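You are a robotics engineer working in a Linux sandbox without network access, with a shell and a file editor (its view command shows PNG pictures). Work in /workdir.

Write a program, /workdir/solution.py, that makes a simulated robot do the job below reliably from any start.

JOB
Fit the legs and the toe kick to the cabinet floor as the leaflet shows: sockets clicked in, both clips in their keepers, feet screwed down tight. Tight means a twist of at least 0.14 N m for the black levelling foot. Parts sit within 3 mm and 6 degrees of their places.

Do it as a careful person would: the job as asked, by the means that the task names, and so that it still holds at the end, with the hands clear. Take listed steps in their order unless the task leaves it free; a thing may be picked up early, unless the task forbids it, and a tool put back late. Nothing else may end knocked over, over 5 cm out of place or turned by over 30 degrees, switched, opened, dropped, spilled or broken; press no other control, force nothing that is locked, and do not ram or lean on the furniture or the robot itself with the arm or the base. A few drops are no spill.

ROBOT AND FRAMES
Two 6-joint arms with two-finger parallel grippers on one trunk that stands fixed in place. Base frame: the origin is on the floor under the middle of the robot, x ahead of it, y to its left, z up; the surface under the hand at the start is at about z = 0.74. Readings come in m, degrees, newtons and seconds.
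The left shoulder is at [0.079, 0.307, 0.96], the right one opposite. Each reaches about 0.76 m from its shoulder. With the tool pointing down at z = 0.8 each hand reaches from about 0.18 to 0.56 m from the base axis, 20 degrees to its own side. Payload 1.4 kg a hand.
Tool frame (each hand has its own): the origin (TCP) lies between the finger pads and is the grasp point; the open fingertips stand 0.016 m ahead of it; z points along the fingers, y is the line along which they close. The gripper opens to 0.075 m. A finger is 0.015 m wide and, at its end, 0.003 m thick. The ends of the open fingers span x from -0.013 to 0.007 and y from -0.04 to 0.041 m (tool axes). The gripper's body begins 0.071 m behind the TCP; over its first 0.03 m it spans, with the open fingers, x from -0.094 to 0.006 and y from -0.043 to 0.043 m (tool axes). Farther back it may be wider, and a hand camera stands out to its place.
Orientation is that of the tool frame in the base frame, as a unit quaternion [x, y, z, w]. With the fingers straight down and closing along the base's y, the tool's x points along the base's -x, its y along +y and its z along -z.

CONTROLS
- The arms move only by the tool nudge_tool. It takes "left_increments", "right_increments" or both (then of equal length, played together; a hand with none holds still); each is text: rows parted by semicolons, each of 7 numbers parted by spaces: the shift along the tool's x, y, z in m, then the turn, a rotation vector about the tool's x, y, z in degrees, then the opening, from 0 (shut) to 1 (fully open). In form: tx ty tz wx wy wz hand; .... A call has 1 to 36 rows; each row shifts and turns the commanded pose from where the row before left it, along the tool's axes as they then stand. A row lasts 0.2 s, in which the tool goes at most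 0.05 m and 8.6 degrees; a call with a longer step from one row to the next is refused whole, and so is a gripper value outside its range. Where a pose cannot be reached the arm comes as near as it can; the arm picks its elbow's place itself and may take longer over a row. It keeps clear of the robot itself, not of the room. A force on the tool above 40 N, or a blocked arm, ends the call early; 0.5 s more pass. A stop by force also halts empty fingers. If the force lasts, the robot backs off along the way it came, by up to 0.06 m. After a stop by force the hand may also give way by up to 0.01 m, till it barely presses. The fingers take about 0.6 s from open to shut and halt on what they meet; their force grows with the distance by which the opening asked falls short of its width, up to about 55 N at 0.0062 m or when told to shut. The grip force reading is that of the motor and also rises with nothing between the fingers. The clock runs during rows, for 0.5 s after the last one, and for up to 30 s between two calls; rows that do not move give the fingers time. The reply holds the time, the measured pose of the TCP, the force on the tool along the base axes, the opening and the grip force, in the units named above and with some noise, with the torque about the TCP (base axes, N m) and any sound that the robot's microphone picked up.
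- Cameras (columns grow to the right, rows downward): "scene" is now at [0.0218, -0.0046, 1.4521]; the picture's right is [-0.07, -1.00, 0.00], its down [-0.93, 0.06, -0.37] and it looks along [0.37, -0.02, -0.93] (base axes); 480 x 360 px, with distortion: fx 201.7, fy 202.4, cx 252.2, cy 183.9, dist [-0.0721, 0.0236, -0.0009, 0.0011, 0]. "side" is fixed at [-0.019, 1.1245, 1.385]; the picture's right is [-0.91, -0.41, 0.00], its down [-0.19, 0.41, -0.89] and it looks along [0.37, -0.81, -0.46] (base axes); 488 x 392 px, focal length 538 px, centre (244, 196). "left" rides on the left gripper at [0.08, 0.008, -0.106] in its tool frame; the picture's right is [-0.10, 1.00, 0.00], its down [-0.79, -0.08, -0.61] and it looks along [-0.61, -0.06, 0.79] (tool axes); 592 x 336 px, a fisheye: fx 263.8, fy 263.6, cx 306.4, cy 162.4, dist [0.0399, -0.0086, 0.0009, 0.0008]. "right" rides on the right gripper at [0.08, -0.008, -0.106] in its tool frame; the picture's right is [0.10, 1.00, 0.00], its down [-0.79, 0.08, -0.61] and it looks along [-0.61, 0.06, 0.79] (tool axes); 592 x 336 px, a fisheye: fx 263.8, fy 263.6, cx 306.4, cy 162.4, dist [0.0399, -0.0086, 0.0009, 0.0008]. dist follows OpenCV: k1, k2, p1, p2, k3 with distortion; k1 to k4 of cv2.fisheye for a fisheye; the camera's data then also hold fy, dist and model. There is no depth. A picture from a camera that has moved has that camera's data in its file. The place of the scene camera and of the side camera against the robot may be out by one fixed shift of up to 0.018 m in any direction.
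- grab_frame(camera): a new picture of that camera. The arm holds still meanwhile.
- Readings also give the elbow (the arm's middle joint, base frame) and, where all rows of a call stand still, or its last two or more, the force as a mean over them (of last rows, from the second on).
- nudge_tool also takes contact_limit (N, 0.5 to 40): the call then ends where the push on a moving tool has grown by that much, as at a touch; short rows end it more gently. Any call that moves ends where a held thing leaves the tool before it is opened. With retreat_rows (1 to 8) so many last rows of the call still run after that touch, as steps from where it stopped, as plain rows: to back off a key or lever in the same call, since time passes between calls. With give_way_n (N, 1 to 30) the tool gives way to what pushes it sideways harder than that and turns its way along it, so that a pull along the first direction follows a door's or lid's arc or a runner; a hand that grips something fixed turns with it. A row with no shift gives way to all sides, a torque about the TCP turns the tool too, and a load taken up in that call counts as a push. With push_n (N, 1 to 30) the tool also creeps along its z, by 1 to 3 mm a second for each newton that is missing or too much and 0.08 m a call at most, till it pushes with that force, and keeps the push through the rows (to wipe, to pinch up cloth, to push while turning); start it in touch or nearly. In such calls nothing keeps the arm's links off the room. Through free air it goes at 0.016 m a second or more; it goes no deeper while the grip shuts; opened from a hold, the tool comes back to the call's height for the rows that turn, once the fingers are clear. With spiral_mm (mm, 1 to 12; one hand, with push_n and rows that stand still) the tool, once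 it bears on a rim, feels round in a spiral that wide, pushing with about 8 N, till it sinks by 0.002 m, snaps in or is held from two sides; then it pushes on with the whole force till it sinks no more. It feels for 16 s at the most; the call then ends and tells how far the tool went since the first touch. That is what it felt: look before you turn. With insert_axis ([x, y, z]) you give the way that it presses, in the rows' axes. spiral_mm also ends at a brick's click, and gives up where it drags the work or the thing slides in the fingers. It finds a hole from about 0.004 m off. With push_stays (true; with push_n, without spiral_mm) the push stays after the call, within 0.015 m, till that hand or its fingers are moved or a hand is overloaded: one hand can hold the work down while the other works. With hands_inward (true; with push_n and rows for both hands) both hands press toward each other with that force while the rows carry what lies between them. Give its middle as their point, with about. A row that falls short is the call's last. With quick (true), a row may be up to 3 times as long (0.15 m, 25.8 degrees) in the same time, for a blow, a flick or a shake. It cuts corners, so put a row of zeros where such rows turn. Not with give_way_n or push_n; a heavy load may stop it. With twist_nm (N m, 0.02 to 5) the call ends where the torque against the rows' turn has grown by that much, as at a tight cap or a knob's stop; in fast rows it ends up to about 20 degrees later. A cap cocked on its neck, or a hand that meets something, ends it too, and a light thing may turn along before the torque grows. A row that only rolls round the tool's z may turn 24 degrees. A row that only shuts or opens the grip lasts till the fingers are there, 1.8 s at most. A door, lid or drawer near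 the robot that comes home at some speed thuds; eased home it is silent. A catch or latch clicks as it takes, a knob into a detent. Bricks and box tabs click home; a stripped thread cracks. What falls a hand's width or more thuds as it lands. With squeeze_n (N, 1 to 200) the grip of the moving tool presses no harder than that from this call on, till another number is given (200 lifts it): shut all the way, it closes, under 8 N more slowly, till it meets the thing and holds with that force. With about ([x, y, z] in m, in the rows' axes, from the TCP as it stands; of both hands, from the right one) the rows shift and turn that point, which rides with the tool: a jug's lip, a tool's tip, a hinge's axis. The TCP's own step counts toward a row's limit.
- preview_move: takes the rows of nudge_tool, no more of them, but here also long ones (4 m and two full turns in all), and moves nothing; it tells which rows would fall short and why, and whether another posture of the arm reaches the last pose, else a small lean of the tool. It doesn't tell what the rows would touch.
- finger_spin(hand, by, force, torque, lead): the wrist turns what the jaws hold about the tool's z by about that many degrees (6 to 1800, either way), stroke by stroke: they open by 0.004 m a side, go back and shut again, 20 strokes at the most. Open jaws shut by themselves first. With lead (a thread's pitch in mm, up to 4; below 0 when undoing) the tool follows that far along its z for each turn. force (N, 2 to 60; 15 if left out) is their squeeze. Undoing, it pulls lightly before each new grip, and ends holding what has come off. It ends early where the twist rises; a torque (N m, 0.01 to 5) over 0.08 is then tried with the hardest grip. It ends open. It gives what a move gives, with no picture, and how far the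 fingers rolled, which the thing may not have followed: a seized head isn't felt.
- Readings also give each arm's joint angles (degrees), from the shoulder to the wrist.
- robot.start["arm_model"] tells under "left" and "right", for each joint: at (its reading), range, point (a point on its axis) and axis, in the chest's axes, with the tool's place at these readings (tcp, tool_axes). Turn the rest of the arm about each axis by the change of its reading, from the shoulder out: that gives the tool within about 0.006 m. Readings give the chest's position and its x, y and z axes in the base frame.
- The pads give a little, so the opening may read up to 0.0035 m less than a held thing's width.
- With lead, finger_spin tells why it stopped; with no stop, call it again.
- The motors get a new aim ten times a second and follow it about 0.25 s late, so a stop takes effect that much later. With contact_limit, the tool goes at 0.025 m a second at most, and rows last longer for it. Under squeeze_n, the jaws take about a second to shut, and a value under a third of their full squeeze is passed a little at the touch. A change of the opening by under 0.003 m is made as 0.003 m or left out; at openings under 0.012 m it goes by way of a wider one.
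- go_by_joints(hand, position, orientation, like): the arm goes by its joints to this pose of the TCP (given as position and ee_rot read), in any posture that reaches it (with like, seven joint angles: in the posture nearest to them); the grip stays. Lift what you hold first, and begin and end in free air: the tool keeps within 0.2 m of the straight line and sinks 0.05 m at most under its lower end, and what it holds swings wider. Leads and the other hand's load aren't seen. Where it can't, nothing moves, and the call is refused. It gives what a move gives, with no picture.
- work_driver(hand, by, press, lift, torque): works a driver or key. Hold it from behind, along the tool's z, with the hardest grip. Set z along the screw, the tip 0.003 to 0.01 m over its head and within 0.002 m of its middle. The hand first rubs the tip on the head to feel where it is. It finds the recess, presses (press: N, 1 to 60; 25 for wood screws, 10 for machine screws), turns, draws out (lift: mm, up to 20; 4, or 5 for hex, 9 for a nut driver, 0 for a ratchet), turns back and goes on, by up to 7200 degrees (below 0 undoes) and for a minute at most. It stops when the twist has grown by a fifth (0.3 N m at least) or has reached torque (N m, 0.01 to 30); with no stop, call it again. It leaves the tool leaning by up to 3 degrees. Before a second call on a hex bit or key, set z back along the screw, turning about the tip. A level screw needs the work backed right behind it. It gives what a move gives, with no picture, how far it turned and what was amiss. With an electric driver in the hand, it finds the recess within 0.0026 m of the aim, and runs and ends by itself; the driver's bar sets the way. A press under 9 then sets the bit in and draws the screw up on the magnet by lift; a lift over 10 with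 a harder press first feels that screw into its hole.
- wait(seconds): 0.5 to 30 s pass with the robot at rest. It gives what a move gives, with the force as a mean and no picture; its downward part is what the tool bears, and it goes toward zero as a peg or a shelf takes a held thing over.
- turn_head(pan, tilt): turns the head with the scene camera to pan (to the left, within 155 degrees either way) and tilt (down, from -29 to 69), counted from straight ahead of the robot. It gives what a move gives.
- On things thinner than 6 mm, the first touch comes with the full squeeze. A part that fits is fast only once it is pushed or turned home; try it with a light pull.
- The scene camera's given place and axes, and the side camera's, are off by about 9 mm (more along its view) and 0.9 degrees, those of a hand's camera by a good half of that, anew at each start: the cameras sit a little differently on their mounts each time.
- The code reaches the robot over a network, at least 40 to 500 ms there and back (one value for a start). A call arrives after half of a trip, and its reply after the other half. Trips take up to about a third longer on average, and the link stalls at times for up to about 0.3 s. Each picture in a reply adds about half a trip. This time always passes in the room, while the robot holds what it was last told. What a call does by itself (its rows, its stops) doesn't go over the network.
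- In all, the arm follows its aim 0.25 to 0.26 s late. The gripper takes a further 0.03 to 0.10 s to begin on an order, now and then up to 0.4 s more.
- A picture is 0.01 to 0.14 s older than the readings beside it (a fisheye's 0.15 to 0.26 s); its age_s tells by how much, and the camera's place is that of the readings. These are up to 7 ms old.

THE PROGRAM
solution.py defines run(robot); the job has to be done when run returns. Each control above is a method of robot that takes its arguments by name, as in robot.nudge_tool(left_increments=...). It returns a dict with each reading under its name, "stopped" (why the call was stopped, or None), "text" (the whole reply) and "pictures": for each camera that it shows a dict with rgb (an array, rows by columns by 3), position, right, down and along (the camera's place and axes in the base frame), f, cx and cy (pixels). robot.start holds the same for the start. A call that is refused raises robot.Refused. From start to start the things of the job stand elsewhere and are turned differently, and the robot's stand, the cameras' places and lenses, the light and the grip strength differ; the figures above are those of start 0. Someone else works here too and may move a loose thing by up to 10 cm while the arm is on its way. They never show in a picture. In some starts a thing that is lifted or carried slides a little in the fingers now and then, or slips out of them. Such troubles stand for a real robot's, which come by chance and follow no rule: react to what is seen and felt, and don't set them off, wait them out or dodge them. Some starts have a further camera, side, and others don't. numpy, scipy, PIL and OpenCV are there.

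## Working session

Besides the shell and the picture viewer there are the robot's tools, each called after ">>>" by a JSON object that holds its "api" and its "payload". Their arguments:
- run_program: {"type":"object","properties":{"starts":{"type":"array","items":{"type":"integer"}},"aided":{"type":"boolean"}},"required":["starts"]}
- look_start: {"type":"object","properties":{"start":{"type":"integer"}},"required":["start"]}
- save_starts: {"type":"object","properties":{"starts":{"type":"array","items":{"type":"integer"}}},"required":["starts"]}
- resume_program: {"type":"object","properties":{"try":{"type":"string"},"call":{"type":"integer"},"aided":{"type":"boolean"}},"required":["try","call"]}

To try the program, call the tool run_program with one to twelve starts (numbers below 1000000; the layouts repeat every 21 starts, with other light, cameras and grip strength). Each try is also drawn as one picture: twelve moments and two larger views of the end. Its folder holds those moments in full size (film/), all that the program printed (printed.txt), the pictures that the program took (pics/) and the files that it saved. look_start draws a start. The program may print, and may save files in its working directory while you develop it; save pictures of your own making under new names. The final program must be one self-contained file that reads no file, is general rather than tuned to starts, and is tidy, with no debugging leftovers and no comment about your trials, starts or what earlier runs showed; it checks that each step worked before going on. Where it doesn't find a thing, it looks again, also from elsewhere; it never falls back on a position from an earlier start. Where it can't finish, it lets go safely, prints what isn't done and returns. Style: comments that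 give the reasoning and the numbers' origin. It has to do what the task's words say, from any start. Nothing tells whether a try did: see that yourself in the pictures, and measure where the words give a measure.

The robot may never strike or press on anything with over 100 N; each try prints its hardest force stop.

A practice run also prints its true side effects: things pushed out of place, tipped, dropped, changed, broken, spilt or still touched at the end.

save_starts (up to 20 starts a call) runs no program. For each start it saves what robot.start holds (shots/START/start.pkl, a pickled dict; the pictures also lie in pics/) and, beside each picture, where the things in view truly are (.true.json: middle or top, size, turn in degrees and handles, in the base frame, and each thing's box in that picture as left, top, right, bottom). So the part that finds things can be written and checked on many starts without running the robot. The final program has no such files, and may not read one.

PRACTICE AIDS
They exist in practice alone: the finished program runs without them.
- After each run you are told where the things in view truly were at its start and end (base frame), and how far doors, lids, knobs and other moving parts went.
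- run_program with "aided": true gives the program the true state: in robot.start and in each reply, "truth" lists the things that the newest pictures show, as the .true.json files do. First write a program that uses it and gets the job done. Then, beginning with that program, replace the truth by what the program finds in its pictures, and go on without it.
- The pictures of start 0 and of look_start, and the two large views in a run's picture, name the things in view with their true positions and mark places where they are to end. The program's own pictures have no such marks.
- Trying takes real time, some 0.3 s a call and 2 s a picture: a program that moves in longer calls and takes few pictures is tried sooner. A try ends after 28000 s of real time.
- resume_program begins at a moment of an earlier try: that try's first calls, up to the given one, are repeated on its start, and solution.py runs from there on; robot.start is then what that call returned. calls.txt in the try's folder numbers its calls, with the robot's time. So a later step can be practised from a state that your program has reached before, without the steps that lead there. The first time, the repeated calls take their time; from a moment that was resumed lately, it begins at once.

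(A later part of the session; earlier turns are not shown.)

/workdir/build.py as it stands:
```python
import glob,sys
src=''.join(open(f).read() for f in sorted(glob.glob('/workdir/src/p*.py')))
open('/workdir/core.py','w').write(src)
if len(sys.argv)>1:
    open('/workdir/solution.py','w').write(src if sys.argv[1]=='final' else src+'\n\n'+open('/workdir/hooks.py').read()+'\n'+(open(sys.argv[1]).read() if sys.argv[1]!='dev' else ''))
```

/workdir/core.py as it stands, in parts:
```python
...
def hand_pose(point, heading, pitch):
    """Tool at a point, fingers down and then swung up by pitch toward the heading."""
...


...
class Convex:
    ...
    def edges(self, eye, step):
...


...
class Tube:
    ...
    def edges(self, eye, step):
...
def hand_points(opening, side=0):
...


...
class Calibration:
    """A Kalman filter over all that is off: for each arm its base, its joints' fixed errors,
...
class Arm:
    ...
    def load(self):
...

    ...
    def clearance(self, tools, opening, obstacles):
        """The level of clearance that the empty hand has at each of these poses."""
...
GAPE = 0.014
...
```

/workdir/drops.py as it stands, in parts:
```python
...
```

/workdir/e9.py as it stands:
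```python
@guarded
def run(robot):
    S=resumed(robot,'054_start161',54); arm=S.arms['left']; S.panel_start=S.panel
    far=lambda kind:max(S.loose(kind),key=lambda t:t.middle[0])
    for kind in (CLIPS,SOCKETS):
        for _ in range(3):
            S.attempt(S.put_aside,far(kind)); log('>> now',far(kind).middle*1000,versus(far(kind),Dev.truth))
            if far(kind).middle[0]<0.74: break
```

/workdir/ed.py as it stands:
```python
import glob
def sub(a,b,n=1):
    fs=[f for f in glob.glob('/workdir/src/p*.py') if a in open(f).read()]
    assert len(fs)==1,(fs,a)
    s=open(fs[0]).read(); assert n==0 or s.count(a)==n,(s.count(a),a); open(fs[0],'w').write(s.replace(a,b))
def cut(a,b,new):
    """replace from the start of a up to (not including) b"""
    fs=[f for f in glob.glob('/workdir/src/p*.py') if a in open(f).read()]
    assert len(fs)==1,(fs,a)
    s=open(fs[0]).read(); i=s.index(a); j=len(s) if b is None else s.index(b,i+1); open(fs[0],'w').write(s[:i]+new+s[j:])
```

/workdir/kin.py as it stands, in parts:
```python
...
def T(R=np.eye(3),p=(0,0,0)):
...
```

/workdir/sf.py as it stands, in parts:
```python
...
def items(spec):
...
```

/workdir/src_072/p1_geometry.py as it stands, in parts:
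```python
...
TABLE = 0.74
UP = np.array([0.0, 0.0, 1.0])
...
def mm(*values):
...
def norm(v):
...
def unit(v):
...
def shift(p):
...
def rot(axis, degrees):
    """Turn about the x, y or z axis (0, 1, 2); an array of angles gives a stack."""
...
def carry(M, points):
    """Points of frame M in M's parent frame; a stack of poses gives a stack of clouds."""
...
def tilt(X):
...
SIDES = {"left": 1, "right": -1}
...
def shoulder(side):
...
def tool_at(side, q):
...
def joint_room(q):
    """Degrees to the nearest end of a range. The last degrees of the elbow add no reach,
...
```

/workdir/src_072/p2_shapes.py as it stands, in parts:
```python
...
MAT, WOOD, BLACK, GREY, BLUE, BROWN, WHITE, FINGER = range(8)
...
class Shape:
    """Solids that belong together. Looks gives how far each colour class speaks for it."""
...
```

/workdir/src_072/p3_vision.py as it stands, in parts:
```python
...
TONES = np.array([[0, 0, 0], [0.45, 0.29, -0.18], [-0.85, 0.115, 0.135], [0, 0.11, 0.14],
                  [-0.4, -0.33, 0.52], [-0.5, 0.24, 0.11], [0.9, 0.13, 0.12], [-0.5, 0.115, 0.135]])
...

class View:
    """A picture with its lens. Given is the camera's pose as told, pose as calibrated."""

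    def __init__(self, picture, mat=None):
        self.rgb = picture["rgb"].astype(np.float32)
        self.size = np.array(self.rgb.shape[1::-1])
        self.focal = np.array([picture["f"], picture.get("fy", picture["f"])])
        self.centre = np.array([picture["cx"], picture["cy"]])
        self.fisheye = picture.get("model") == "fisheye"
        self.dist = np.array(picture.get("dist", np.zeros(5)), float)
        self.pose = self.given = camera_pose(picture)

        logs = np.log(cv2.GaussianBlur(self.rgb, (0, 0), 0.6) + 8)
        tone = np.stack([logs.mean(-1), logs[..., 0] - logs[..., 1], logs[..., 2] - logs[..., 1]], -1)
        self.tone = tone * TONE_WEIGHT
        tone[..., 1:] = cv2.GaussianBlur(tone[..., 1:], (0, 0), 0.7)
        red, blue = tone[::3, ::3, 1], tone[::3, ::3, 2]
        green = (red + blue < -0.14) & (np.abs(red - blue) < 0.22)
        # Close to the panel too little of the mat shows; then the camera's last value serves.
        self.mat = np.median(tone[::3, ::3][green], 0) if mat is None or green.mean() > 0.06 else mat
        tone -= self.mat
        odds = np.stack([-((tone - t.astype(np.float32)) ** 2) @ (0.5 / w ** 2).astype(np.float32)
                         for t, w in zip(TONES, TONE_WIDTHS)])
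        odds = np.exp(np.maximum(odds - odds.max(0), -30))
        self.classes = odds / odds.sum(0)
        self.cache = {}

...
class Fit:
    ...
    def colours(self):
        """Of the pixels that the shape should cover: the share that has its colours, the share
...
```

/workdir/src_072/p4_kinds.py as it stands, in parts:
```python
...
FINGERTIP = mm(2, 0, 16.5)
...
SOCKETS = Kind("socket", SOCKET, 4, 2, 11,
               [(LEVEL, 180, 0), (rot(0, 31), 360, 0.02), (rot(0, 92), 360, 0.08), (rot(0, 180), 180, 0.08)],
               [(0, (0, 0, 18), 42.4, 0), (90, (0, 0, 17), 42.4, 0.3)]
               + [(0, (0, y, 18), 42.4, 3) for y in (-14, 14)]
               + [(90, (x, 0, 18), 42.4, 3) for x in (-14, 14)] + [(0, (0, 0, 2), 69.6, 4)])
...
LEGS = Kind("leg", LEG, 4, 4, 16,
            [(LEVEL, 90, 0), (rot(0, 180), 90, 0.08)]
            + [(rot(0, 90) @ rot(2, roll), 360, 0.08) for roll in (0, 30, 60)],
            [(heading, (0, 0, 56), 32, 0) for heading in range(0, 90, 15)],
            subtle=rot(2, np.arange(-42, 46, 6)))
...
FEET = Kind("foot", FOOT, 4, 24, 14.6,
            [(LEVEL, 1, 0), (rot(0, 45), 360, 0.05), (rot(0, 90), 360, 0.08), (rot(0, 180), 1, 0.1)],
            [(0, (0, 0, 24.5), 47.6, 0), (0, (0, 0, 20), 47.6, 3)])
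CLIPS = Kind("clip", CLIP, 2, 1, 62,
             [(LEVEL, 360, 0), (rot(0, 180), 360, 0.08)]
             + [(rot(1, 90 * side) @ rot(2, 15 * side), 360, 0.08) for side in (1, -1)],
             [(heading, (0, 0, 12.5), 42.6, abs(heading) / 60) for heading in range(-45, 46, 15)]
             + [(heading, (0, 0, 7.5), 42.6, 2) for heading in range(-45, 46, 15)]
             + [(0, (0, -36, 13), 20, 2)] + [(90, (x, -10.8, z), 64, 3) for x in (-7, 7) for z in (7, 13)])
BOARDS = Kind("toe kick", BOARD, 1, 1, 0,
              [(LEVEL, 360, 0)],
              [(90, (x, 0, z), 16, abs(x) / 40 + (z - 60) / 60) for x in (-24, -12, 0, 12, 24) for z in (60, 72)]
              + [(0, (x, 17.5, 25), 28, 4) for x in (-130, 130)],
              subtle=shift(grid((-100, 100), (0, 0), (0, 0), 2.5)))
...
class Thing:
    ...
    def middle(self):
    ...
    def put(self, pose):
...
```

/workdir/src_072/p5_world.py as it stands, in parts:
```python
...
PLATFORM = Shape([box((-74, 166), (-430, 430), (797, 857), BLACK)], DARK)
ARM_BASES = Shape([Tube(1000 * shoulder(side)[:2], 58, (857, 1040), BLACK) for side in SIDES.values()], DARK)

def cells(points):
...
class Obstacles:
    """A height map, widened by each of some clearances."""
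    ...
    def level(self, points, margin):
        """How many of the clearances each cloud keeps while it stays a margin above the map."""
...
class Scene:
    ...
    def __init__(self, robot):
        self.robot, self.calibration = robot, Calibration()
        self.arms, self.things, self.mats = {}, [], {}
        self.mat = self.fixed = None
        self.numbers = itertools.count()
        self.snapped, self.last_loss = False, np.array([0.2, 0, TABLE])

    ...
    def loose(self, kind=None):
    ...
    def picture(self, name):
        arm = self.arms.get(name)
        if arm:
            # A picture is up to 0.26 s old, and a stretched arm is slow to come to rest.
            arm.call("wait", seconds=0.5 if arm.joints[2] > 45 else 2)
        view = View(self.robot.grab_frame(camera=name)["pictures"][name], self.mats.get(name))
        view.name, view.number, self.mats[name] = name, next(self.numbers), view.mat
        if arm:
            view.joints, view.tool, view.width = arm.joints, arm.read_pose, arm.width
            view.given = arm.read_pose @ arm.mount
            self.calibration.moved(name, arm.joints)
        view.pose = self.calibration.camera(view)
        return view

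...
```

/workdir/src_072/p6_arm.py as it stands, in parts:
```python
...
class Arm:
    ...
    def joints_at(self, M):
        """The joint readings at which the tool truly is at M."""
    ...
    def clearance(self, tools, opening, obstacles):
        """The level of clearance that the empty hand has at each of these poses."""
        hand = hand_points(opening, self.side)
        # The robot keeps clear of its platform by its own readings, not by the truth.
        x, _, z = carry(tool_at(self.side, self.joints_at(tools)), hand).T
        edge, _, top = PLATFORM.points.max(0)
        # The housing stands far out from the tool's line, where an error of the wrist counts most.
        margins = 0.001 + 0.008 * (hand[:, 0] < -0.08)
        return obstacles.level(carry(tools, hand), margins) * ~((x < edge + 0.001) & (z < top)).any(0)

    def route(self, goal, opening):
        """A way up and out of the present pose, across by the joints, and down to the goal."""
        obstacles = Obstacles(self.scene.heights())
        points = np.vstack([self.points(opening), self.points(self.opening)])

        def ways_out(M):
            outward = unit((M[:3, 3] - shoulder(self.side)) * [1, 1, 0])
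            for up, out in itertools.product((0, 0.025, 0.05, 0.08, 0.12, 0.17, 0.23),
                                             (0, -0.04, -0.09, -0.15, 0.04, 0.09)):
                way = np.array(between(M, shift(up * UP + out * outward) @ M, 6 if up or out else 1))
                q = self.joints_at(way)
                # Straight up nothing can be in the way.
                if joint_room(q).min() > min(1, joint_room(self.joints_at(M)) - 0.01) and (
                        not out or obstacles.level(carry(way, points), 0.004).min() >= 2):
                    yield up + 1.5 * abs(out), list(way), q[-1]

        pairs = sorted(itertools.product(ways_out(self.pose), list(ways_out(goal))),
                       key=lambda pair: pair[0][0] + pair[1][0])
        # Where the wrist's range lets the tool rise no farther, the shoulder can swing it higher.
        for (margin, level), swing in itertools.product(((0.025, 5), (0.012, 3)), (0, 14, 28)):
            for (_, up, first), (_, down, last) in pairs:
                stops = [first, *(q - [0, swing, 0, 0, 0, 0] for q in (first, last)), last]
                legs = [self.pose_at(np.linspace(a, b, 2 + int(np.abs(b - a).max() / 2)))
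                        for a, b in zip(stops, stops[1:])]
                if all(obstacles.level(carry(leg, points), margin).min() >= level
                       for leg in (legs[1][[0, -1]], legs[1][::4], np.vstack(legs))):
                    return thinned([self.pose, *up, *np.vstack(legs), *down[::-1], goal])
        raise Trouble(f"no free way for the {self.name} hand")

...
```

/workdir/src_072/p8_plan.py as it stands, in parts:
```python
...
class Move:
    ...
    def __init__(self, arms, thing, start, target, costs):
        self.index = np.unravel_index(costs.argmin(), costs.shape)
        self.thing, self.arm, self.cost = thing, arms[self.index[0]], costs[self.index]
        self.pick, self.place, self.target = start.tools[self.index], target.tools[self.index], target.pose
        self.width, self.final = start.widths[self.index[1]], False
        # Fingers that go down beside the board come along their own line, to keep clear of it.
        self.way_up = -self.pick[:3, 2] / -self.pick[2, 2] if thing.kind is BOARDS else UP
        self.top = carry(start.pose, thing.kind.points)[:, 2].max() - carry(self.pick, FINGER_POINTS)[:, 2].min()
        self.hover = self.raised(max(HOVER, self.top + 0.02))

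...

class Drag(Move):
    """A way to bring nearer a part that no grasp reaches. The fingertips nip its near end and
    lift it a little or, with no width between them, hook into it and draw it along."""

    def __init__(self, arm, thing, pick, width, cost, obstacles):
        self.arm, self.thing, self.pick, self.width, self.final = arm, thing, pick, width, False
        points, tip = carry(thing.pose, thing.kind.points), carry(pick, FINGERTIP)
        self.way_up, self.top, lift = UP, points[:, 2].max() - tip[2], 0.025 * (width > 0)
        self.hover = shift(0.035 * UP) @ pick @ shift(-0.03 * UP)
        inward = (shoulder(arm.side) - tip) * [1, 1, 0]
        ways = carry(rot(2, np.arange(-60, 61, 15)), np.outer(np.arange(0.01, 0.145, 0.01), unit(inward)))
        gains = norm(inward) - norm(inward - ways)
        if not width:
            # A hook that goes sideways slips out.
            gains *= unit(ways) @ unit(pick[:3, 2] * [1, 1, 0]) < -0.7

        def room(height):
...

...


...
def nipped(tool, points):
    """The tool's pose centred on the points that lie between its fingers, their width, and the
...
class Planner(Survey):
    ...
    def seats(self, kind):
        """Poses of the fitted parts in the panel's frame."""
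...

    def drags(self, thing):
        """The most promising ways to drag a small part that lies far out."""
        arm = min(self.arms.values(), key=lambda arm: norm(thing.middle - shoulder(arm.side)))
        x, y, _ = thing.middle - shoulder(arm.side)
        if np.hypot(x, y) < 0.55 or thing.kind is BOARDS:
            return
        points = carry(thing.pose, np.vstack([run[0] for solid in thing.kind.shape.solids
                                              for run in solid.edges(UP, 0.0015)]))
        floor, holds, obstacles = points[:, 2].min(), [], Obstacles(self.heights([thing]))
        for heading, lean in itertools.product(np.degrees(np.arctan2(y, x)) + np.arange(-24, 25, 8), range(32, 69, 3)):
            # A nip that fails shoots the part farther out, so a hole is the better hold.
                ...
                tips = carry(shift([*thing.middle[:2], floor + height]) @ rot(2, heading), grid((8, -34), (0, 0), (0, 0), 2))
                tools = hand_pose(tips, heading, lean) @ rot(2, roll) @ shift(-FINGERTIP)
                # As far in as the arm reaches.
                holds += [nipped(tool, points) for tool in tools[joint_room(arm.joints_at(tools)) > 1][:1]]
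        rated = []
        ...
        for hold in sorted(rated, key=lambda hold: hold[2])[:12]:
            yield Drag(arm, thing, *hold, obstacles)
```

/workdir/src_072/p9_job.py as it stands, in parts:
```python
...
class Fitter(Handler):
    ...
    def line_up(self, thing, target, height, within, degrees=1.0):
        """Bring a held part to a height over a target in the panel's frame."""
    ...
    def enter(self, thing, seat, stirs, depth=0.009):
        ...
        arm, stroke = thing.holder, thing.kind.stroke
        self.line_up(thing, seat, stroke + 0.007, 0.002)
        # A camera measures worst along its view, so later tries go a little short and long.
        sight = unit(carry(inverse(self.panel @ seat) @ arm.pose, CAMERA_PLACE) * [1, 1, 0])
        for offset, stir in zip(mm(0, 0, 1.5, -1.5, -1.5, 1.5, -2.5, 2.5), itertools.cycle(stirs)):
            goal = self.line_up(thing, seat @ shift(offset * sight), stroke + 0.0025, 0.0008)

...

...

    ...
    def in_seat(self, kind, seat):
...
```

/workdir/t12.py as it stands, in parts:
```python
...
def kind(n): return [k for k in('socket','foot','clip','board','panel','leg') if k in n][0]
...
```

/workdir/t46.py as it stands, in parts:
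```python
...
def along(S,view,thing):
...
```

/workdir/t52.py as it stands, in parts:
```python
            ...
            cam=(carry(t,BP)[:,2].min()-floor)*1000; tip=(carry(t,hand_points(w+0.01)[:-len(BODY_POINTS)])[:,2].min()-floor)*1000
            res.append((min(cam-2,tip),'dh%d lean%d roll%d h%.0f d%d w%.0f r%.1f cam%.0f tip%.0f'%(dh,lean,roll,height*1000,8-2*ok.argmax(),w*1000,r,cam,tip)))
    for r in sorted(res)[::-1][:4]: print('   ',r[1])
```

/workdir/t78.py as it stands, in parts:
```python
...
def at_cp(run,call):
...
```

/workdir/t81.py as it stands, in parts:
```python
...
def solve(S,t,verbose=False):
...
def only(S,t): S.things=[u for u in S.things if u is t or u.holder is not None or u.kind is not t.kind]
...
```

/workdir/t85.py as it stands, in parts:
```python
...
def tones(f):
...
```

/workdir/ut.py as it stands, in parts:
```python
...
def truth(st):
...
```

```bash
cd /workdir && sed -n 880,906p runs/072_start215/log.txt | cut -c1-200; grep -n "^9[23][0-9]" runs/072_start215/calls.txt | cut -c1-60 | head -3
```

```text
1246 plan foot [298 178 756] right c6.3 g28 w0.0 lean30 room22 roll-5 -> lean30 room9 roll6 [592 -92 827] final 0.1s
1247   settle 1 [-1.1  0.2 -0. ] [ 0.2  0.9 -0.2] F2
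1247   settle 1 [-0.4  0.7  0.1] [-0.   0.1  0.4] F1
1249 >> grasped foot w46.4 call 920
1254 picture 106 right call 923
1255   learn panel_in q0.77 s0.76 n308 [-2.2  1.3  1.5] [0.  0.1 0.2] off [-0.3  0.7 -0.1 -3.7  1.5  2.4] None
1255   see True q0.59 s0.59 n79 c0.91 [ 0.6 -0.4  0.1] [1.6 1.4 0.1] foot [ 595 -102  877] t2
1255 >> watch 106 q0.59 [10.6  3.3 34.5] [ 1.9  0.5 -1.1] no truth
1257   settle 2 [ 1.8  0.  -0.2] [ 0.2 -0.2 -0. ] F5
1260 picture 107 right call 927
1260   learn panel_in q0.74 s0.73 n343 [-0.5  5.3  1.4] [-0.   0.  -0.3] off [-0.2  0.5  0.3 -3.4  1.7  2.7] None
1260   see True q0.62 s0.62 n86 c0.92 [ 0.3 -0.3  0.2] [-0.1 -0.1  0. ] foot [588 -91 864] t1
1260 >> watch 107 q0.62 [-0.3 -5.6 21.1] [-0.8 -0.4  0.4] no truth
1267   settle 5 [-8.9 -4.  -4.7] [-0.8  1.7  0.1] F19
1275 >>   work 933 [-5.3 11.8 17.4] [ 2.3  1.3 -0.2] F [-3.8 -2.5 22.4] T [0.05, -0.04, 0.03] w46.4
1277 >>   work 934 [-6.5 13.5 22.4] [ 2.6  1.6 -0.1] F [ 1.  -0.8 12.3] T [0.07, -0.18, 0.03] w46.4
1280 picture 108 right call 936
1280   learn panel_in q0.75 s0.74 n244 [-1.  -2.8 -2.5] [-0.6 -0.3  0.4] off [-0.5  0.3  0.2 -3.7  1.8  2.5] None
1281   see True q0.58 s0.58 n81 c0.92 [ 1.4 -1.8  0.3] [-4.2 -3.5 -0.1] foot [607 -87 868] t2
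1281 >> watch 108 q0.58 [-3.8 13.4 25. ] [-2.1 -0.3 -0.5] no truth
1283   call 937 nudge_tool {} stopped in row 5 (right hand): the force on the tool passed its limit at 42 N (the readings are from after the stop); the commanded pose is now the measured one
1284 !! TROUBLE the right hand has met something call 938 pic 108 attempt step fit_foot enter line_up settle come_again
1284 CHECKPOINT  938
1285 picture 109 right call 940
1285   learn panel_in q0.82 s0.82 n175 [-0.   0.6  0.4] [ 0.2 -0.1 -0.1] off [-0.3  0.6 -0.1 -3.7  1.7  2.4] None
1285 plan foot [618 -81 917] right c3.6 g0 w0.0 lean34 room21 roll-3 -> lean34 room21 roll-3 [340   0 740] STAGE 0.1s
1290   call 941 nudge_tool {} heard: thud, thud, thud | stopped in row 17 (right hand): the force on the tool passed its limit at 40 N (the readings are from after the stop); the commanded pose is now
920:920 1822.5 s nudge_tool
921:921 1829.0 s nudge_tool
922:922 1831.6 s wait
```

```bash
cd /workdir && cat > ed33.py <<'E'
from ed import *
# 1. mat colour
sub('''class View:
    """A picture with its lens.''','''def mat_colour(colours):
    """Each camera has a colour cast of its own, but the step from the mat's green to the grey of
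    robot and room stays the same. The commonest pair of colours with that step shows the mat."""
    counts = cv2.GaussianBlur(np.histogram2d(*colours.T, 100, [[-0.5, 0.5]] * 2)[0], (0, 0), 2)
    pairs = counts * np.roll(counts, -np.int32(100 * TONES[BLACK, 1:]), (0, 1))
    return np.array(np.unravel_index(pairs.argmax(), pairs.shape)) / 100 - 0.495


class View:
    """A picture with its lens.''')
cut('''        red, blue = tone[::3, ::3, 1]''','''        tone -= self.mat''','''        # Dark pixels have no sure colour.
        lit = tone[::3, ::3][tone[::3, ::3, 0] > 3.2]
        green = lit[norm(lit[:, 1:] - (mat_colour(lit[:, 1:]) if mat is None else mat[1:])) < 0.07]
        # Close to the panel too little of the mat shows; then the camera's last value serves.
        self.mat = np.median(green, 0) if mat is None or len(green) > 0.06 * tone[::3, ::3, 0].size else mat
''')
sub('''        self.arms, self.things, self.mats = {}, [], {}
''','''        self.arms, self.things = {}, []
        self.mats = {name: View(robot.start["pictures"][name]).mat for name in ("scene", *SIDES)}
''')
sub('self.mats.get(name))','self.mats[name])')
# 2. feet are lined up higher
sub('''        self.line_up(thing, seat, stroke + 0.007, 0.002)
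''','''        # A foot that dips into its leg while it is lined up can catch there and pull the leg out.
        above = stroke + 0.0035 * (thing.kind is FEET)
        self.line_up(thing, seat, above + 0.007, 0.002)
''')
sub('stroke + 0.0025, 0.0008)','above + 0.0025, 0.0008)')
# 3. parts under the platform's edge
sub('''ARM_BASES = Shape(''','''PLATFORM_UNDERSIDE, (PLATFORM_EDGE, _, PLATFORM_TOP) = PLATFORM.points[:, 2].min(), PLATFORM.points.max(0)
ARM_BASES = Shape(''')
cut('''        # The robot keeps clear of its platform by its own readings''','''    def route(''','''        # The robot keeps clear of its platform by its own readings, which differ from the truth.
        x, _, z = np.vstack([carry(poses, hand).T.swapaxes(0, 1)
                             for poses in (tools, tool_at(self.side, self.joints_at(tools)))]).swapaxes(0, 1)
        inside = (x < PLATFORM_EDGE + 0.001) & (z < PLATFORM_TOP) & (z > PLATFORM_UNDERSIDE - 0.005)
        # The housing stands far out from the tool's line, where an error of the wrist counts most.
        margins = 0.001 + 0.008 * (hand[:, 0] < -0.08)
        return obstacles.level(carry(tools, hand), margins) * ~inside.any(0)

''')
cut('''class Drag(Move):''','''        if not width:
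            # A hook''','''class Drag(Move):
    """A way to bring a part within reach of the grasps. The fingertips nip its near end and lift
    it a little or, with no width between them, hook into it and draw it along. Wanted is the
    shift that would serve best."""

    def __init__(self, arm, thing, wanted, pick, width, cost, obstacles):
        self.arm, self.thing, self.pick, self.width, self.final = arm, thing, pick, width, False
        points = carry(thing.pose, thing.kind.points)
        self.top = points[:, 2].max() - carry(pick, FINGERTIP)[2]
        # Under the platform the fingers come along their own line, and have no room to lift.
        self.way_up, back, lift = (pick[:3, 2] / pick[2, 2], 0.11, 0.004) if wanted[0] > 0 else (UP, 0.03, 0.025)
        self.hover, lift = shift(0.035 * UP) @ pick @ shift(-back * UP), lift * (width > 0)
        ways = carry(rot(2, np.arange(-60, 61, 15)), np.outer(np.arange(0.01, 0.145, 0.01), unit(wanted)))
        gains = norm(wanted) - norm(wanted - ways)
''')
sub('-self.pick[:3, 2] / -self.pick[2, 2]','self.pick[:3, 2] / self.pick[2, 2]')
cut('''    def drags(self, thing):''','''        points = carry(thing.pose, np.vstack([run[0]''','''    def drags(self, thing):
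        """The most promising ways to drag a small part that lies far out, or half under the platform."""
        arm = min(self.arms.values(), key=lambda arm: norm(thing.middle - shoulder(arm.side)))
        under = thing.middle[0] < PLATFORM_EDGE + 0.05 and abs(thing.middle[1]) < 0.48
        x, y, _ = wanted = mm(100, 0, 0) if under else (shoulder(arm.side) - thing.middle) * [1, 1, 0]
        if not under and norm(wanted) < 0.55 or thing.kind is BOARDS:
            return
        heights = self.heights([thing])
        heights[np.isclose(heights, PLATFORM_TOP)] = TABLE
''')
sub('''        floor, holds, obstacles = points[:, 2].min(), [], Obstacles(self.heights([thing]))
        for heading, lean in itertools.product(np.degrees(np.arctan2(y, x)) + np.arange(-24, 25, 8), range(32, 69, 3)):''',
'''        floor, holds, obstacles = points[:, 2].min(), [], Obstacles(heights)
        headings = np.degrees(np.arctan2(-y, -x)) + np.arange(-24, 25, 8) * (1 + under)
        for heading, lean in itertools.product(headings, range(32, 69, 3)):''')
sub('''                # As far in as the arm reaches.
                holds += [nipped(tool, points) for tool in tools[joint_room(arm.joints_at(tools)) > 1][:1]]''',
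'''                # As far in as the arm reaches, or the platform lets it.
                tools = tools[joint_room(arm.joints_at(tools)) > 1]
                holds += [nipped(tool, points) for tool in (tools[4:13:4] if under else tools[:1])]''')
sub('yield Drag(arm, thing, *hold, obstacles)','yield Drag(arm, thing, wanted, *hold, obstacles)')
E
python3 ed33.py && python3 build.py && grep -n "BLACK" src/p2_shapes.py | head -3; grep -n "Drag" dev.py hooks.py e9.py drops.py rv.py| head; cat > t86.py <<'E'
from t81 import *
S=at_cp('072_start208',193)
t=S.loose(SOCKETS)[0]; t0=time.time()
seat=[X for X in S.seats(SOCKETS) if not S.in_seat(SOCKETS,X)][0]
for d in S.drags(t): print(d.cost,d.arm.name,180-tilt(d.pick),d.pick[:3,2],d.arm.joints_at(d.pick),d.way*1000)
print(solve(S,t,1),time.time()-t0)
E
python3 t86.py
```

```text
6:MAT, WOOD, BLACK, GREY, BLUE, BROWN, WHITE, FINGER = range(8)
141:DARK = {BLACK: 1, BROWN: 0.7, GREY: 0.6}
145:               box((-190, 190), (-120, -119.5), (-18, -0.05), BLACK)]
hooks.py:93:    if isinstance(m,Drag):Traceback (most recent call last):
  File "/workdir/t86.py", line 2, in <module>
    S=at_cp('072_start208',193)
  File "/workdir/t78.py", line 4, in at_cp
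    S=Job(Fake()); restore(S,undump(f'{rdir(run)}/cp_{call}.gz')); Dev.scene=S; return S
  File "core.py", line 1726, in __init__
    super().__init__(robot)
    ~~~~~~~~~~~~~~~~^^^^^^^
  File "core.py", line 1086, in __init__
    self.mats = {name: View(robot.start["pictures"][name]).mat for name in ("scene", *SIDES)}
                            ~~~~~~~~~~~~~~~~~~~~~~~^^^^^^
KeyError: 'scene'
```

```bash
cd /workdir && grep -n "class Fake" -A14 rv.py dev.py hooks.py | cut -c1-220 | head -30; grep -n "def go_on" -A16 dev.py hooks.py | cut -c1-220; grep -n "def restore" -A10 dev.py hooks.py| cut -c1-220; cat e9.py; sed -n 1,30p src/p7_survey.py; sed -n 88,100p hooks.py | cut -c1-250
```

```text
rv.py:9:class Fake:
rv.py-10-    start={f'{n}_{k}':v for n in SIDES for k,v in(('position',[0,0,0]),('ee_rot',[0,0,0,1]),('joint angles',[0]*7),('gripper_width',0),('ft_torque',[0]*3),('force',[0]*3))}
rv.py-11-    start['pictures']={n:dict(right=[1,0,0],down=[0,1,0],along=[0,0,1],position=[0,0,0]) for n in SIDES}
rv.py-12-    def grab_frame(s,camera): return {'pictures':{camera:s.pic}}
rv.py-13-def rdir(run): return glob.glob(f'/workdir/runs/{run}*')[0] if not os.path.isdir(f'/workdir/runs/{run}') else f'/workdir/runs/{run}'
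rv.py-14-def replay(run,n,cls=None):
rv.py-15-    d=undump(rdir(run)+'/v%03d.gz'%n); f=Fake(); f.pic=d['pic']; S=(cls or globals().get("Job",Planner))(f); restore(S,d['state'])
rv.py-16-    if os.path.exists(rdir(run)+'/survey.gz'):
rv.py-17-        s=undump(rdir(run)+'/survey.gz'); S.mat,S.fixed=s['mat'],s['fixed']
rv.py-18-    for a in S.arms.values(): a.call=lambda *a,**k:None; a.mount=inverse(a.read_pose)@camera_pose(d['pic'])
rv.py-19-    S.calibration.moved=lambda *a:None
rv.py-20-    Dev.truth=d['truth']; Dev.scene=S
rv.py-21-    return S,S.picture(d['name'])
rv.py-22-def label(im,t): cv2.putText(im,str(t),(4,16),0,0.55,(0,255,255),2); return im
rv.py-23-if __name__=='__main__':
hooks.py:162:def go_on(robot,name,call):
hooks.py-163-    S=resumed(robot,name,call); start=S.panel_start
hooks.py-164-    def prepare():
hooks.py-165-        if start is not None: S.panel_start=start
hooks.py-166-        if any(a.load or not a.opening for a in S.arms.values()): S.recover()
hooks.py-167-        if not any(t.done for t in S.things): Job.prepare(S)
hooks.py-168-    S.prepare=prepare; S.work(); S.finish()
hooks.py-169-for _n in ('draw_panel','push_panel','draw_nearer'):
hooks.py-170-    @wrap(Job,_n)
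hooks.py-171-    def _(old,S,a,_n=_n):
hooks.py-172-        checkpoint(S); log('== ',_n,a*1000 if _n!='draw_nearer' else '','call',Dev.calls); old(S,a); log('== done',_n,fmt(S.panel),panel_versus(S,Dev.truth))
hooks.py-173-def at_picture(robot,run,n,call):
hooks.py-174-    pics=_pickle.load(open(f'/workdir/shots/{_ST%21}/start.pkl','rb'))['pictures']; robot.start=dict(robot.start,pictures=pics)
hooks.py-175-    S=Job(robot); d=undump(f'/workdir/runs/{run}/v%03d.gz'%n)['state']; s=undump(f'/workdir/runs/{run}/survey.gz'); d['mat'],d['fixed']=s['mat'],s['fixed']
hooks.py-176-    restore(S,d); Dev.scene=S; Dev.calls=call; Dev.resumed=True; return S
hooks.py:36:def restore(S,d):
hooks.py-37-    S.calibration.__dict__.update(d['cal']); S.mat,S.fixed,S.mats=d['mat'],d['fixed'],d['mats']; K={k.name:k for k in(*SMALL_KINDS,BOARDS)}; S.things=[]; S.panel_start=d.get('start')
hooks.py-38-    for n,a in d['arms'].items(): S.arms[n].__dict__.update(a)
hooks.py-39-    for k,X,cov,sf,h in d['things']:
hooks.py-40-        t=Thing(K[k],X,cov,sf); t.holder=None if h is None else S.calibration if h=='panel' else S.arms[h]; S.things.append(t)
hooks.py-41-    for t,x in zip(S.things,d.get('done',[])): t.done=x
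hooks.py-42-def dump(o,name):
hooks.py-43-    import gzip
hooks.py-44-    with gzip.open(name,'wb',1) as f: _pickle.dump(o,f)
hooks.py-45-def undump(name):
hooks.py-46-    import gzip
@guarded
def run(robot):
    S=resumed(robot,'054_start161',54); arm=S.arms['left']; S.panel_start=S.panel
    far=lambda kind:max(S.loose(kind),key=lambda t:t.middle[0])
    for kind in (CLIPS,SOCKETS):
        for _ in range(3):
            S.attempt(S.put_aside,far(kind)); log('>> now',far(kind).middle*1000,versus(far(kind),Dev.truth))
            if far(kind).middle[0]<0.74: break


# ------------------------------------------------------------------------------------ survey

class Survey(Scene):
    """The scene together with the arms that go and look at it."""

    def __init__(self, robot):
        super().__init__(robot)
        self.arms = {name: Arm(name, self) for name in SIDES}

    def views(self, point, distance, thing=None, count=3, facing=0 * UP):
        """Hand pictures of a place, each from another side, the best first: from where the
        others hide little of a given thing, and along or against a given direction."""
        obstacles, choices, eyes = Obstacles(self.heights()), [], []
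        for arm in self.arms.values():
            poses, costs, _ = arm.view_points(point, distance, obstacles)
            for k in np.argsort(costs)[:40 * (arm.load is None)]:
                eye = carry(poses[k], CAMERA_PLACE)
                hidden = 0 if thing is None else 1 - self.unhidden(shift(eye), thing, self.standing([thing])).mean()
                askew = norm(np.cross(unit((eye - point) * [1, 1, 0]), facing))
                choices.append((costs[k] + 6 * hidden + 2 * askew + 0.6 * arm.parked, eye, arm, poses[k]))
        for _, eye, arm, pose in sorted(choices, key=lambda choice: choice[0]):
            if count and all(norm(eye - used) > 0.08 for used in eyes):
                eyes.append(eye)
                try:
                    arm.travel(pose, FULL_OPENING)
                except Trouble:
                    if len(eyes) > 3:
                        raise
@wrap(Arm,'settle')
def _(old,A,goal,point=PAD,*a,**k):
    n=Dev.calls; r=old(A,goal,point,*a,**k); o=A.off(goal,point); log('  settle',Dev.calls-n,o[:3]*1000,np.degrees(o[3:]),'F%.0f'%norm(A.force)); return r
def _planned(old,S,*a):
    t0=_time.time(); m=old(S,*a); kind=m.thing.kind
    if isinstance(m,Drag):
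        log('plan DRAG',kind.name,np.round(m.thing.middle*1000).astype(int),m.arm.name,'c%.1f w%.0f lean%.0f'%(m.cost,m.width*1000,180-tilt(m.pick)),m.arm.joints_at(m.pick),m.way*1000,'%.1fs'%(_time.time()-t0)); return m
    hp=lambda M:'lean%.0f room%.0f roll%.0f'%(180-tilt(M),joint_room(m.arm.joints_at(M)),m.arm.joints_at(M)[5])
    log('plan',kind.name,np.round(m.thing.middle*1000).astype(int),m.arm.name,'c%.1f g%d w%.1f'%(m.cost,m.index[1],kind.costs[m.index[1]]),hp(m.pick),'->',hp(m.place),np.round(m.target[:3,3]*1000).astype(int),'final' if m.final else 'STAGE','%.1fs'%(
wrap(Planner,'plan')(_planned); wrap(Planner,'plan_aside')(_planned)
def checkpoint(S,name=''):
    dump(state(S),'cp_%d.gz'%Dev.calls); log('CHECKPOINT',name,Dev.calls)
def resumed(robot,run,call,cls=None):
```

```bash
cd /workdir && sed -n 30,110p src/p7_survey.py
```

```text
                        raise
                    continue
                count -= 1
                view = self.picture(arm.name)
                self.see_panel(view)
                yield view

    def overview(self):
        for arm in self.arms.values():
            arm.park()
        return self.picture("scene")

    def begin(self, pan):
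        self.calibration, self.things = Calibration(), []
        # The hands start well above the table and go outward and back from there.
        for arm in self.arms.values():
            ends = joints_for(arm.side, np.array([arm.aim, arm.home]))
            arm.follow(thinned(tool_at(arm.side, np.linspace(*ends, 30))))
        self.robot.turn_head(pan=pan, tilt=62)
        view = self.picture("scene")
        self.see_platform(view)
        self.map_mat(view)
        self.find_panel(view)
        self.map_fixtures(view)
        for arm in self.arms.values():
            self.calibrate(arm)
        # Now that the hands have placed the panel, the head's picture can be placed by it.
        view.pose = self.calibration.camera(view)
        self.map_mat(view)
        self.find(view, (BOARDS,), 2)
        self.find(view, SMALL_KINDS, 2)
        self.map_fixtures(view)

    def calibrate(self, arm):
        """Views of the panel with the wrist turned three ways sort out the joints' errors."""
        for roll in (0, 70, -70):
            poses, costs, rolls = arm.view_points(self.panel[:3, 3] + mm(-30, 60 * arm.side, 0), 0.19,
                                                  Obstacles(self.heights()))
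            arm.travel(poses[np.argmin(costs + np.abs(rolls - roll) / 15)])
            view = self.picture(arm.name)
            self.see_fingers(view)
            self.see_panel(view)

    def inspect(self):
        """Take a closer look at what only the head has seen, from the right to the left."""
        for _ in range(14):
            rough = [t for t in self.loose() if t.seen_from > 0.6 and t.kind is not BOARDS]
            if not rough:
                return
            thing = min(rough, key=lambda t: t.middle[1])
            near = [t.middle for t in rough if norm(t.middle - thing.middle) < 0.16]
            for view in self.views(np.mean(near, 0), 0.16, count=1):
                self.review(view)
            thing.seen_from = min(thing.seen_from, 0.59)

    def look_round(self):
        """See from the head what has changed on the table."""
        view = self.overview()
        if not self.see_panel(view):
            self.find_panel(view)
            self.inspect_panel()
        self.things = [t for t in self.things if t.holder is not None or not self.has_left(view, t)]
        if BOARDS in self.missing():
            self.find(view, (BOARDS,), 2)
        self.find(view, SMALL_KINDS, 2)
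        self.inspect()

    def inspect_panel(self):
        for _ in self.views(self.panel[:3, 3], 0.19, count=2):
            pass

    def search(self, wanting):
        """Go over the table with the hand cameras for as long as some kinds are wanting."""
        places = [p for p in grid((220, 660), (-480, 480), (750, 750), 240) if self.mat[cells(p)]]
        for point in [self.last_loss] + sorted(places, key=lambda p: norm(p - self.last_loss)):
            for view in self.views(point, 0.14, count=1) if wanting() else ():
                self.review(view)
                if BOARDS in wanting():
                    self.find(view, (BOARDS,), 0.6)
```

```bash
cd /workdir && cat > ed33b.py <<'E'
from ed import *
sub('''        self.arms, self.things = {}, []
        self.mats = {name: View(robot.start["pictures"][name]).mat for name in ("scene", *SIDES)}
''','''        self.arms, self.things, self.mats = {}, [], {}
''')
sub('''        self.calibration, self.things = Calibration(), []
        # The hands''','''        self.calibration, self.things = Calibration(), []
        self.mats = {name: View(self.robot.start["pictures"][name]).mat for name in ("scene", *SIDES)}
        # The hands''')
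E
python3 ed33b.py && python3 build.py && python3 t86.py && cat > t87.py <<'E'
from core import *
import glob,pickle
old={(r[0],r[1]):r[4] for r in pickle.load(open('tmp/tones.pkl','rb'))}; D=[]
for d in sorted(glob.glob('shots/*')):
    p=pickle.load(open(d+'/start.pkl','rb'))['pictures']
    for c in('scene','left','right'): D.append(View(p[c]).mat-old[d,c])
print(np.abs(D).max(0),len(D))
E
python3 t87.py
```

```text
32.118080724052255 right 32.0 [-0.4 -0.4 -0.8] [ 45.1  31.5 122.6  53.2  -4.4 -85.4] [58.  15.5  0. ]
31.78073849549356 right 32.0 [-0.5 -0.  -0.8] [ 45.4  29.4 124.8  45.2  19.5  51.5] [70.  0.  0.]
31.78355391869433 right 32.0 [-0.4 -0.3 -0.8] [ 39.5  29.6 126.2  51.5   1.2 -94.3] [70.  0.  0.]
31.790899777429345 right 32.0 [-0.5  0.1 -0.8] [ 39.8  26.4 129.4  39.3  23.4  40.9] [70.  0.  0.]
31.807786487042655 right 32.0 [-0.4  0.3 -0.8] [ 34.6  22.5 135.5  31.9  26.6  29.3] [70.  0.  0.]
31.81942374969094 right 32.0 [-0.5 -0.1 -0.8] [  34.3   26.8  131.1   48.4    6.8 -103.5] [70.  0.  0.]
32.12679748699344 right 32.0 [-0.5 -0.  -0.8] [  29.5   23.1  137.2   43.9   12.4 -113.5] [70.  0.  0.]
32.27638596412917 right 35.0 [-0.6 -0.  -0.8] [ 44.3  32.  122.5  47.9  20.9  53.6] [70.  0.  0.]
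32.27793742129424 right 35.0 [-0.5 -0.3 -0.8] [ 39.3  32.5 123.3  54.4   1.4 -93.9] [70.  0.  0.]
32.28646852821586 right 35.0 [-0.6  0.2 -0.8] [ 38.5  28.8 127.5  41.7  25.2  43.3] [70.  0.  0.]
32.30326274215523 right 35.0 [-0.5  0.3 -0.8] [ 32.9  24.8 134.1  33.7  28.8  32. ] [70.  0.  0.]
32.31092829235305 right 35.0 [-0.6 -0.2 -0.8] [  33.8   29.8  128.4   51.1    7.3 -102.6] [70.  0.  0.]
drag 31.78073849549356 right 32.0 [70.  0.  0.]
('ok', ['drag']) 0.39525651931762695
[0.00888014 0.00066027 0.00032175] 252
```

```bash
cd /workdir && cat t82.py | cut -c1-260; cat > t88.py <<'E'
# parts near or under the platform's edge, on paper
from t81 import *
import sys
st=json.load(open('tmp/stages.json')); rng=np.random.default_rng(int(sys.argv[1])); print(list(st.items())[0])
E
python3 t88.py 0 | cut -c1-400
```

```text
from t81 import *
mode,part=sys.argv[1],int(sys.argv[2]); stages=json.load(open('tmp/stages.json')); out=[]
o=pickle.load(open(f'tmp/mc_{mode}_{part}.pkl','rb')); rng=np.random.default_rng(0)
for L,name,rest,cls,mid,Y,X in o:
    if cls=='unreachable' and mid[0]>0.75: continue
    if cls=='grasp' and rng.random()>float(sys.argv[3]): continue
    run,first=stages[str(L)]; S=at_cp(run,first[name]); t=min(S.loose(),key=lambda t:norm((t.pose-X)[:3,3])); t.put(Y); only(S,t)
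    t0=time.time(); r,h=solve(S,t); out.append((L,name,rest,cls,mid,Y,X,r,h,time.time()-t0)); pickle.dump(out,open(f"tmp/mcs_{mode}_{part}.pkl","wb"))

('2', ['068_start170', {'socket': 56, 'leg': 184, 'toe': 309, 'clip': 374, 'foot': 571}])
```

```bash
cd /workdir && cat > t88.py <<'E'
# parts near or under the platform's edge, on paper
from t81 import *
st=json.load(open('tmp/stages.json')); rng=np.random.default_rng(int(sys.argv[1]))
for i in range(int(sys.argv[2])):
    run,first=st[rng.choice(list(st))]; name=rng.choice(['socket','clip','foot','leg']); S=at_cp(run,first[name])
    kind={'socket':SOCKETS,'clip':CLIPS,'foot':FEET,'leg':LEGS}[name]
    if not S.loose(kind): continue
    t=S.loose(kind)[0]; only(S,t); x,y,a=rng.uniform(0.186 if name=='leg' else 0.14,0.21),rng.uniform(-0.45,0.45),rng.uniform(0,360)
    t.put(shift([x,y,TABLE])@rot(2,a)@kind.rests[0][0]); H=S.heights([t]); u=H[cells(carry(t.pose,kind.points))]
    if ((u>TABLE+0.002)&(u<0.85)).any(): continue
    t0=time.time(); r,h=solve(S,t); print(name,'%.0f %.0f %.0f'%(x*1000,y*1000,a),r,h,'%.0fs'%(time.time()-t0),flush=True)
E
(OMP_NUM_THREADS=1 timeout 500 python3 t88.py 0 40 > tmp/a0.txt 2>&1 & OMP_NUM_THREADS=1 timeout 500 python3 t88.py 1 40 > tmp/a1.txt 2>&1; wait); cat tmp/a0.txt tmp/a1.txt | sort -k1,1 -k2,2n | cut -c1-110
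```

```text
clip 140 -214 152 ok ['drag', 'stage'] 1s
clip 140 131 259 ok ['drag'] 0s
clip 147 116 334 ok ['drag'] 0s
clip 156 272 332 ok ['drag'] 0s
clip 157 349 81 ok ['stage'] 1s
clip 162 -168 208 ok ['drag'] 0s
clip 162 172 64 ok ['stage'] 1s
clip 166 -351 73 ok ['stage'] 1s
clip 169 148 164 ok ['drag', 'stage'] 1s
clip 170 295 147 ok ['stage'] 1s
clip 170 419 202 ok ['drag'] 0s
clip 178 -52 335 ok ['drag'] 0s
clip 187 -270 339 ok ['stage'] 1s
clip 191 190 336 ok ['stage'] 1s
clip 193 178 46 ok ['stage'] 1s
clip 195 -177 163 FAIL ['no clip can be taken'] 0s
clip 196 -242 19 ok ['stage'] 1s
clip 198 -441 131 ok ['stage'] 1s
clip 199 -338 264 ok ['stage'] 1s
clip 202 -246 224 ok ['stage'] 1s
clip 202 391 129 ok ['stage'] 1s
clip 204 -411 296 ok [] 0s
clip 207 -0 153 ok ['stage'] 1s
foot 141 232 185 FAIL ['no foot can be taken'] 2s
foot 142 228 194 FAIL ['stage socket', 'no foot can be taken'] 4s
foot 150 418 145 FAIL ['no foot can be taken'] 2s
foot 157 242 76 FAIL ['no foot can be taken'] 2s
foot 159 -413 6 FAIL ['no foot can be taken'] 2s
foot 163 85 122 FAIL ['no foot can be taken'] 2s
foot 167 447 353 ok ['stage'] 0s
foot 170 331 228 FAIL ['no foot can be taken'] 1s
foot 182 313 52 ok ['stage'] 0s
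foot 186 170 140 ok [] 0s
foot 194 102 330 ok [] 0s
foot 195 -184 277 ok [] 0s
foot 199 204 131 ok [] 0s
foot 200 84 94 ok [] 0s
foot 204 171 180 ok [] 0s
foot 204 294 319 ok ['stage'] 0s
foot 207 -320 342 ok [] 0s
foot 210 404 166 ok [] 0s
leg 187 -147 54 ok [] 0s
leg 187 207 63 ok ['stage'] 0s
leg 188 293 59 ok ['stage'] 0s
leg 188 307 24 ok ['stage'] 0s
leg 189 328 21 ok ['stage'] 0s
leg 192 -219 26 ok ['stage'] 0s
leg 193 -13 353 ok [] 0s
leg 193 -256 230 ok [] 0s
leg 194 39 71 ok [] 0s
leg 196 81 9 ok [] 0s
leg 198 10 271 ok [] 0s
leg 198 26 283 ok ['stage toe kick'] 3s
leg 199 -190 149 ok [] 0s
leg 201 413 133 ok ['stage'] 0s
leg 203 37 100 ok [] 0s
leg 205 262 273 ok ['stage'] 0s
leg 207 339 170 ok [] 0s
leg 208 96 263 ok [] 0s
leg 209 -315 174 ok [] 0s
socket 149 154 233 ok ['drag', 'drag'] 0s
socket 160 78 199 ok ['stage toe kick', 'drag'] 2s
socket 167 -241 303 ok ['drag'] 0s
socket 168 -267 94 ok ['stage'] 0s
socket 174 -258 48 ok ['drag', 'stage'] 1s
socket 177 -37 22 ok ['stage'] 0s
socket 184 -108 261 ok [] 0s
socket 186 -204 253 ok ['stage'] 0s
socket 191 103 10 ok ['stage'] 0s
socket 191 23 112 ok ['stage'] 0s
socket 191 385 348 ok ['stage'] 0s
socket 196 -278 29 ok ['stage'] 0s
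socket 197 165 283 ok [] 0s
socket 198 258 86 ok ['drag', 'stage'] 1s
socket 200 433 345 ok ['stage'] 0s
socket 208 351 296 ok ['stage', 'stage'] 1s
```

```bash
cd /workdir && cat > t89.py <<'E'
from t81 import *
import core
st=json.load(open('tmp/stages.json')); run,first=st['2']; S=at_cp(run,first['foot']); kind=FEET
t=S.loose(kind)[0]; only(S,t); t.put(shift([0.163,0.085,TABLE])@kind.rests[0][0])
arm=S.arms['left']; pts=carry(t.pose,np.vstack([run[0] for solid in kind.shape.solids for run in solid.edges(UP,0.0015)]))
H=S.heights([t]); H[np.isclose(H,PLATFORM_TOP)]=TABLE; O=Obstacles(H)
for lean in (32,38,44,50):
  for h in (0.012,0.02):
    for d in (0,-8,-16):
      tool=hand_pose(carry(shift([*t.middle[:2],TABLE+h])@rot(2,180),mm(d,0,0)),180,lean)@shift(-FINGERTIP)
      T,w,r=nipped(tool,pts); P=carry(T,hand_points(w+GAPE,1)); m=(P[:,2]<PLATFORM_TOP)&(P[:,2]>0.792)
      print(lean,h,d,'w%.0f r%.1f'%(w*1000,r),'room %.0f'%joint_room(arm.joints_at(T)),arm.clearance(T[None],w+GAPE,O),'minx %.0f minz %.0f'%(P[m,0].min()*1000,P[:,2].min()*1000))
print([ (d.cost) for d in S.drags(t)])
E
python3 t89.py
```

```text
32 0.012 0 w47 r0.6 room -15 [0] minx 148 minz 751
32 0.012 -8 w46 r0.7 room -17 [0] minx 156 minz 751
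32 0.012 -16 w43 r3.4 room -18 [0] minx 164 minz 751
32 0.02 0 w47 r1.0 room -15 [0] minx 148 minz 759
32 0.02 -8 w46 r1.2 room -17 [0] minx 156 minz 759
32 0.02 -16 w42 rinf room -18 [0] minx 164 minz 759
38 0.012 0 w47 r0.5 room -20 [0] minx 158 minz 751
38 0.012 -8 w46 r1.0 room -22 [0] minx 166 minz 751
38 0.012 -16 w40 rinf room -23 [5] minx 174 minz 751
38 0.02 0 w47 r0.9 room -21 [0] minx 159 minz 759
38 0.02 -8 w46 r1.4 room -22 [0] minx 167 minz 759
38 0.02 -16 w42 r3.5 room -23 [5] minx 175 minz 759
44 0.012 0 w47 r0.4 room -26 [0] minx 165 minz 751
44 0.012 -8 w45 r2.3 room -27 [5] minx 173 minz 751
44 0.012 -16 w38 rinf room -28 [5] minx 181 minz 751
44 0.02 0 w47 r0.8 room -26 [0] minx 162 minz 759
44 0.02 -8 w46 r1.7 room -27 [5] minx 170 minz 759
44 0.02 -16 w40 r3.9 room -28 [5] minx 178 minz 759
50 0.012 0 w47 r0.4 room -31 [0] minx 170 minz 750
50 0.012 -8 w44 r3.1 room -32 [5] minx 178 minz 750
50 0.012 -16 w35 rinf room -33 [5] minx 186 minz 750
50 0.02 0 w47 r0.7 room -31 [0] minx 166 minz 758
50 0.02 -8 w46 r1.3 room -32 [5] minx 174 minz 758
50 0.02 -16 w38 r4.3 room -33 [5] minx 182 minz 758
[]
```

```bash
cd /workdir && python3 - <<'E'
from ed import *
sub('@ rot(2, roll) @ shift(-FINGERTIP)','@ rot(2, roll + 180 * under) @ shift(-FINGERTIP)')
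E
python3 build.py; sed -i "s/rng.choice(\['socket','clip','foot','leg'\])/rng.choice(sys.argv[3].split(','))/" t88.py
(OMP_NUM_THREADS=1 timeout 500 python3 t88.py 0 30 foot > tmp/a0.txt 2>&1 & OMP_NUM_THREADS=1 timeout 500 python3 t88.py 1 110 clip,socket > tmp/a1.txt 2>&1; wait); cat tmp/a0.txt | sort -k1,1 -k2,2n | cut -c1-110; grep -c ok tmp/a1.txt; grep -v " ok " tmp/a1.txt
```

```text
foot 140 322 12 FAIL ['no foot can be taken'] 4s
foot 141 327 353 FAIL ['no foot can be taken'] 4s
foot 144 -147 54 FAIL ['no foot can be taken'] 4s
foot 148 206 334 ok ['drag'] 4s
foot 149 199 189 ok ['drag'] 4s
foot 152 327 195 ok ['drag'] 4s
foot 156 111 30 ok ['drag'] 4s
foot 159 -413 6 ok ['drag'] 4s
foot 161 -70 10 FAIL ['no foot can be taken'] 3s
foot 161 155 72 ok ['drag'] 4s
foot 164 -98 320 ok ['drag'] 4s
foot 165 64 116 FAIL ['no foot can be taken'] 3s
foot 167 447 353 ok ['stage'] 0s
foot 168 -271 33 ok ['drag'] 4s
foot 174 351 336 ok ['stage'] 0s
foot 175 26 283 ok ['tight'] 0s
foot 178 392 294 ok ['tight'] 0s
foot 186 170 140 ok [] 0s
foot 187 132 222 ok [] 0s
foot 191 190 336 ok [] 0s
foot 195 -235 316 ok [] 0s
foot 196 -242 19 ok [] 0s
foot 196 381 96 ok ['stage'] 0s
foot 197 371 218 ok [] 0s
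foot 198 -18 84 ok [] 0s
foot 205 -54 344 ok [] 0s
foot 206 -121 38 ok [] 0s
foot 206 -36 273 ok [] 0s
foot 207 -316 350 ok [] 0s
94
socket 142 228 194 FAIL ['stage leg', 'stage toe kick', 'no socket can be taken'] 2s
clip 195 -177 163 FAIL ['no clip can be taken'] 0s
socket 157 242 76 FAIL ['stage foot', 'stage toe kick', 'no socket can be taken'] 2s
clip 146 119 222 FAIL ['no clip can be taken'] 0s
socket 144 -103 202 FAIL ['no socket can be taken'] 0s
clip 184 -1 13 FAIL ['no clip can be taken'] 0s
```

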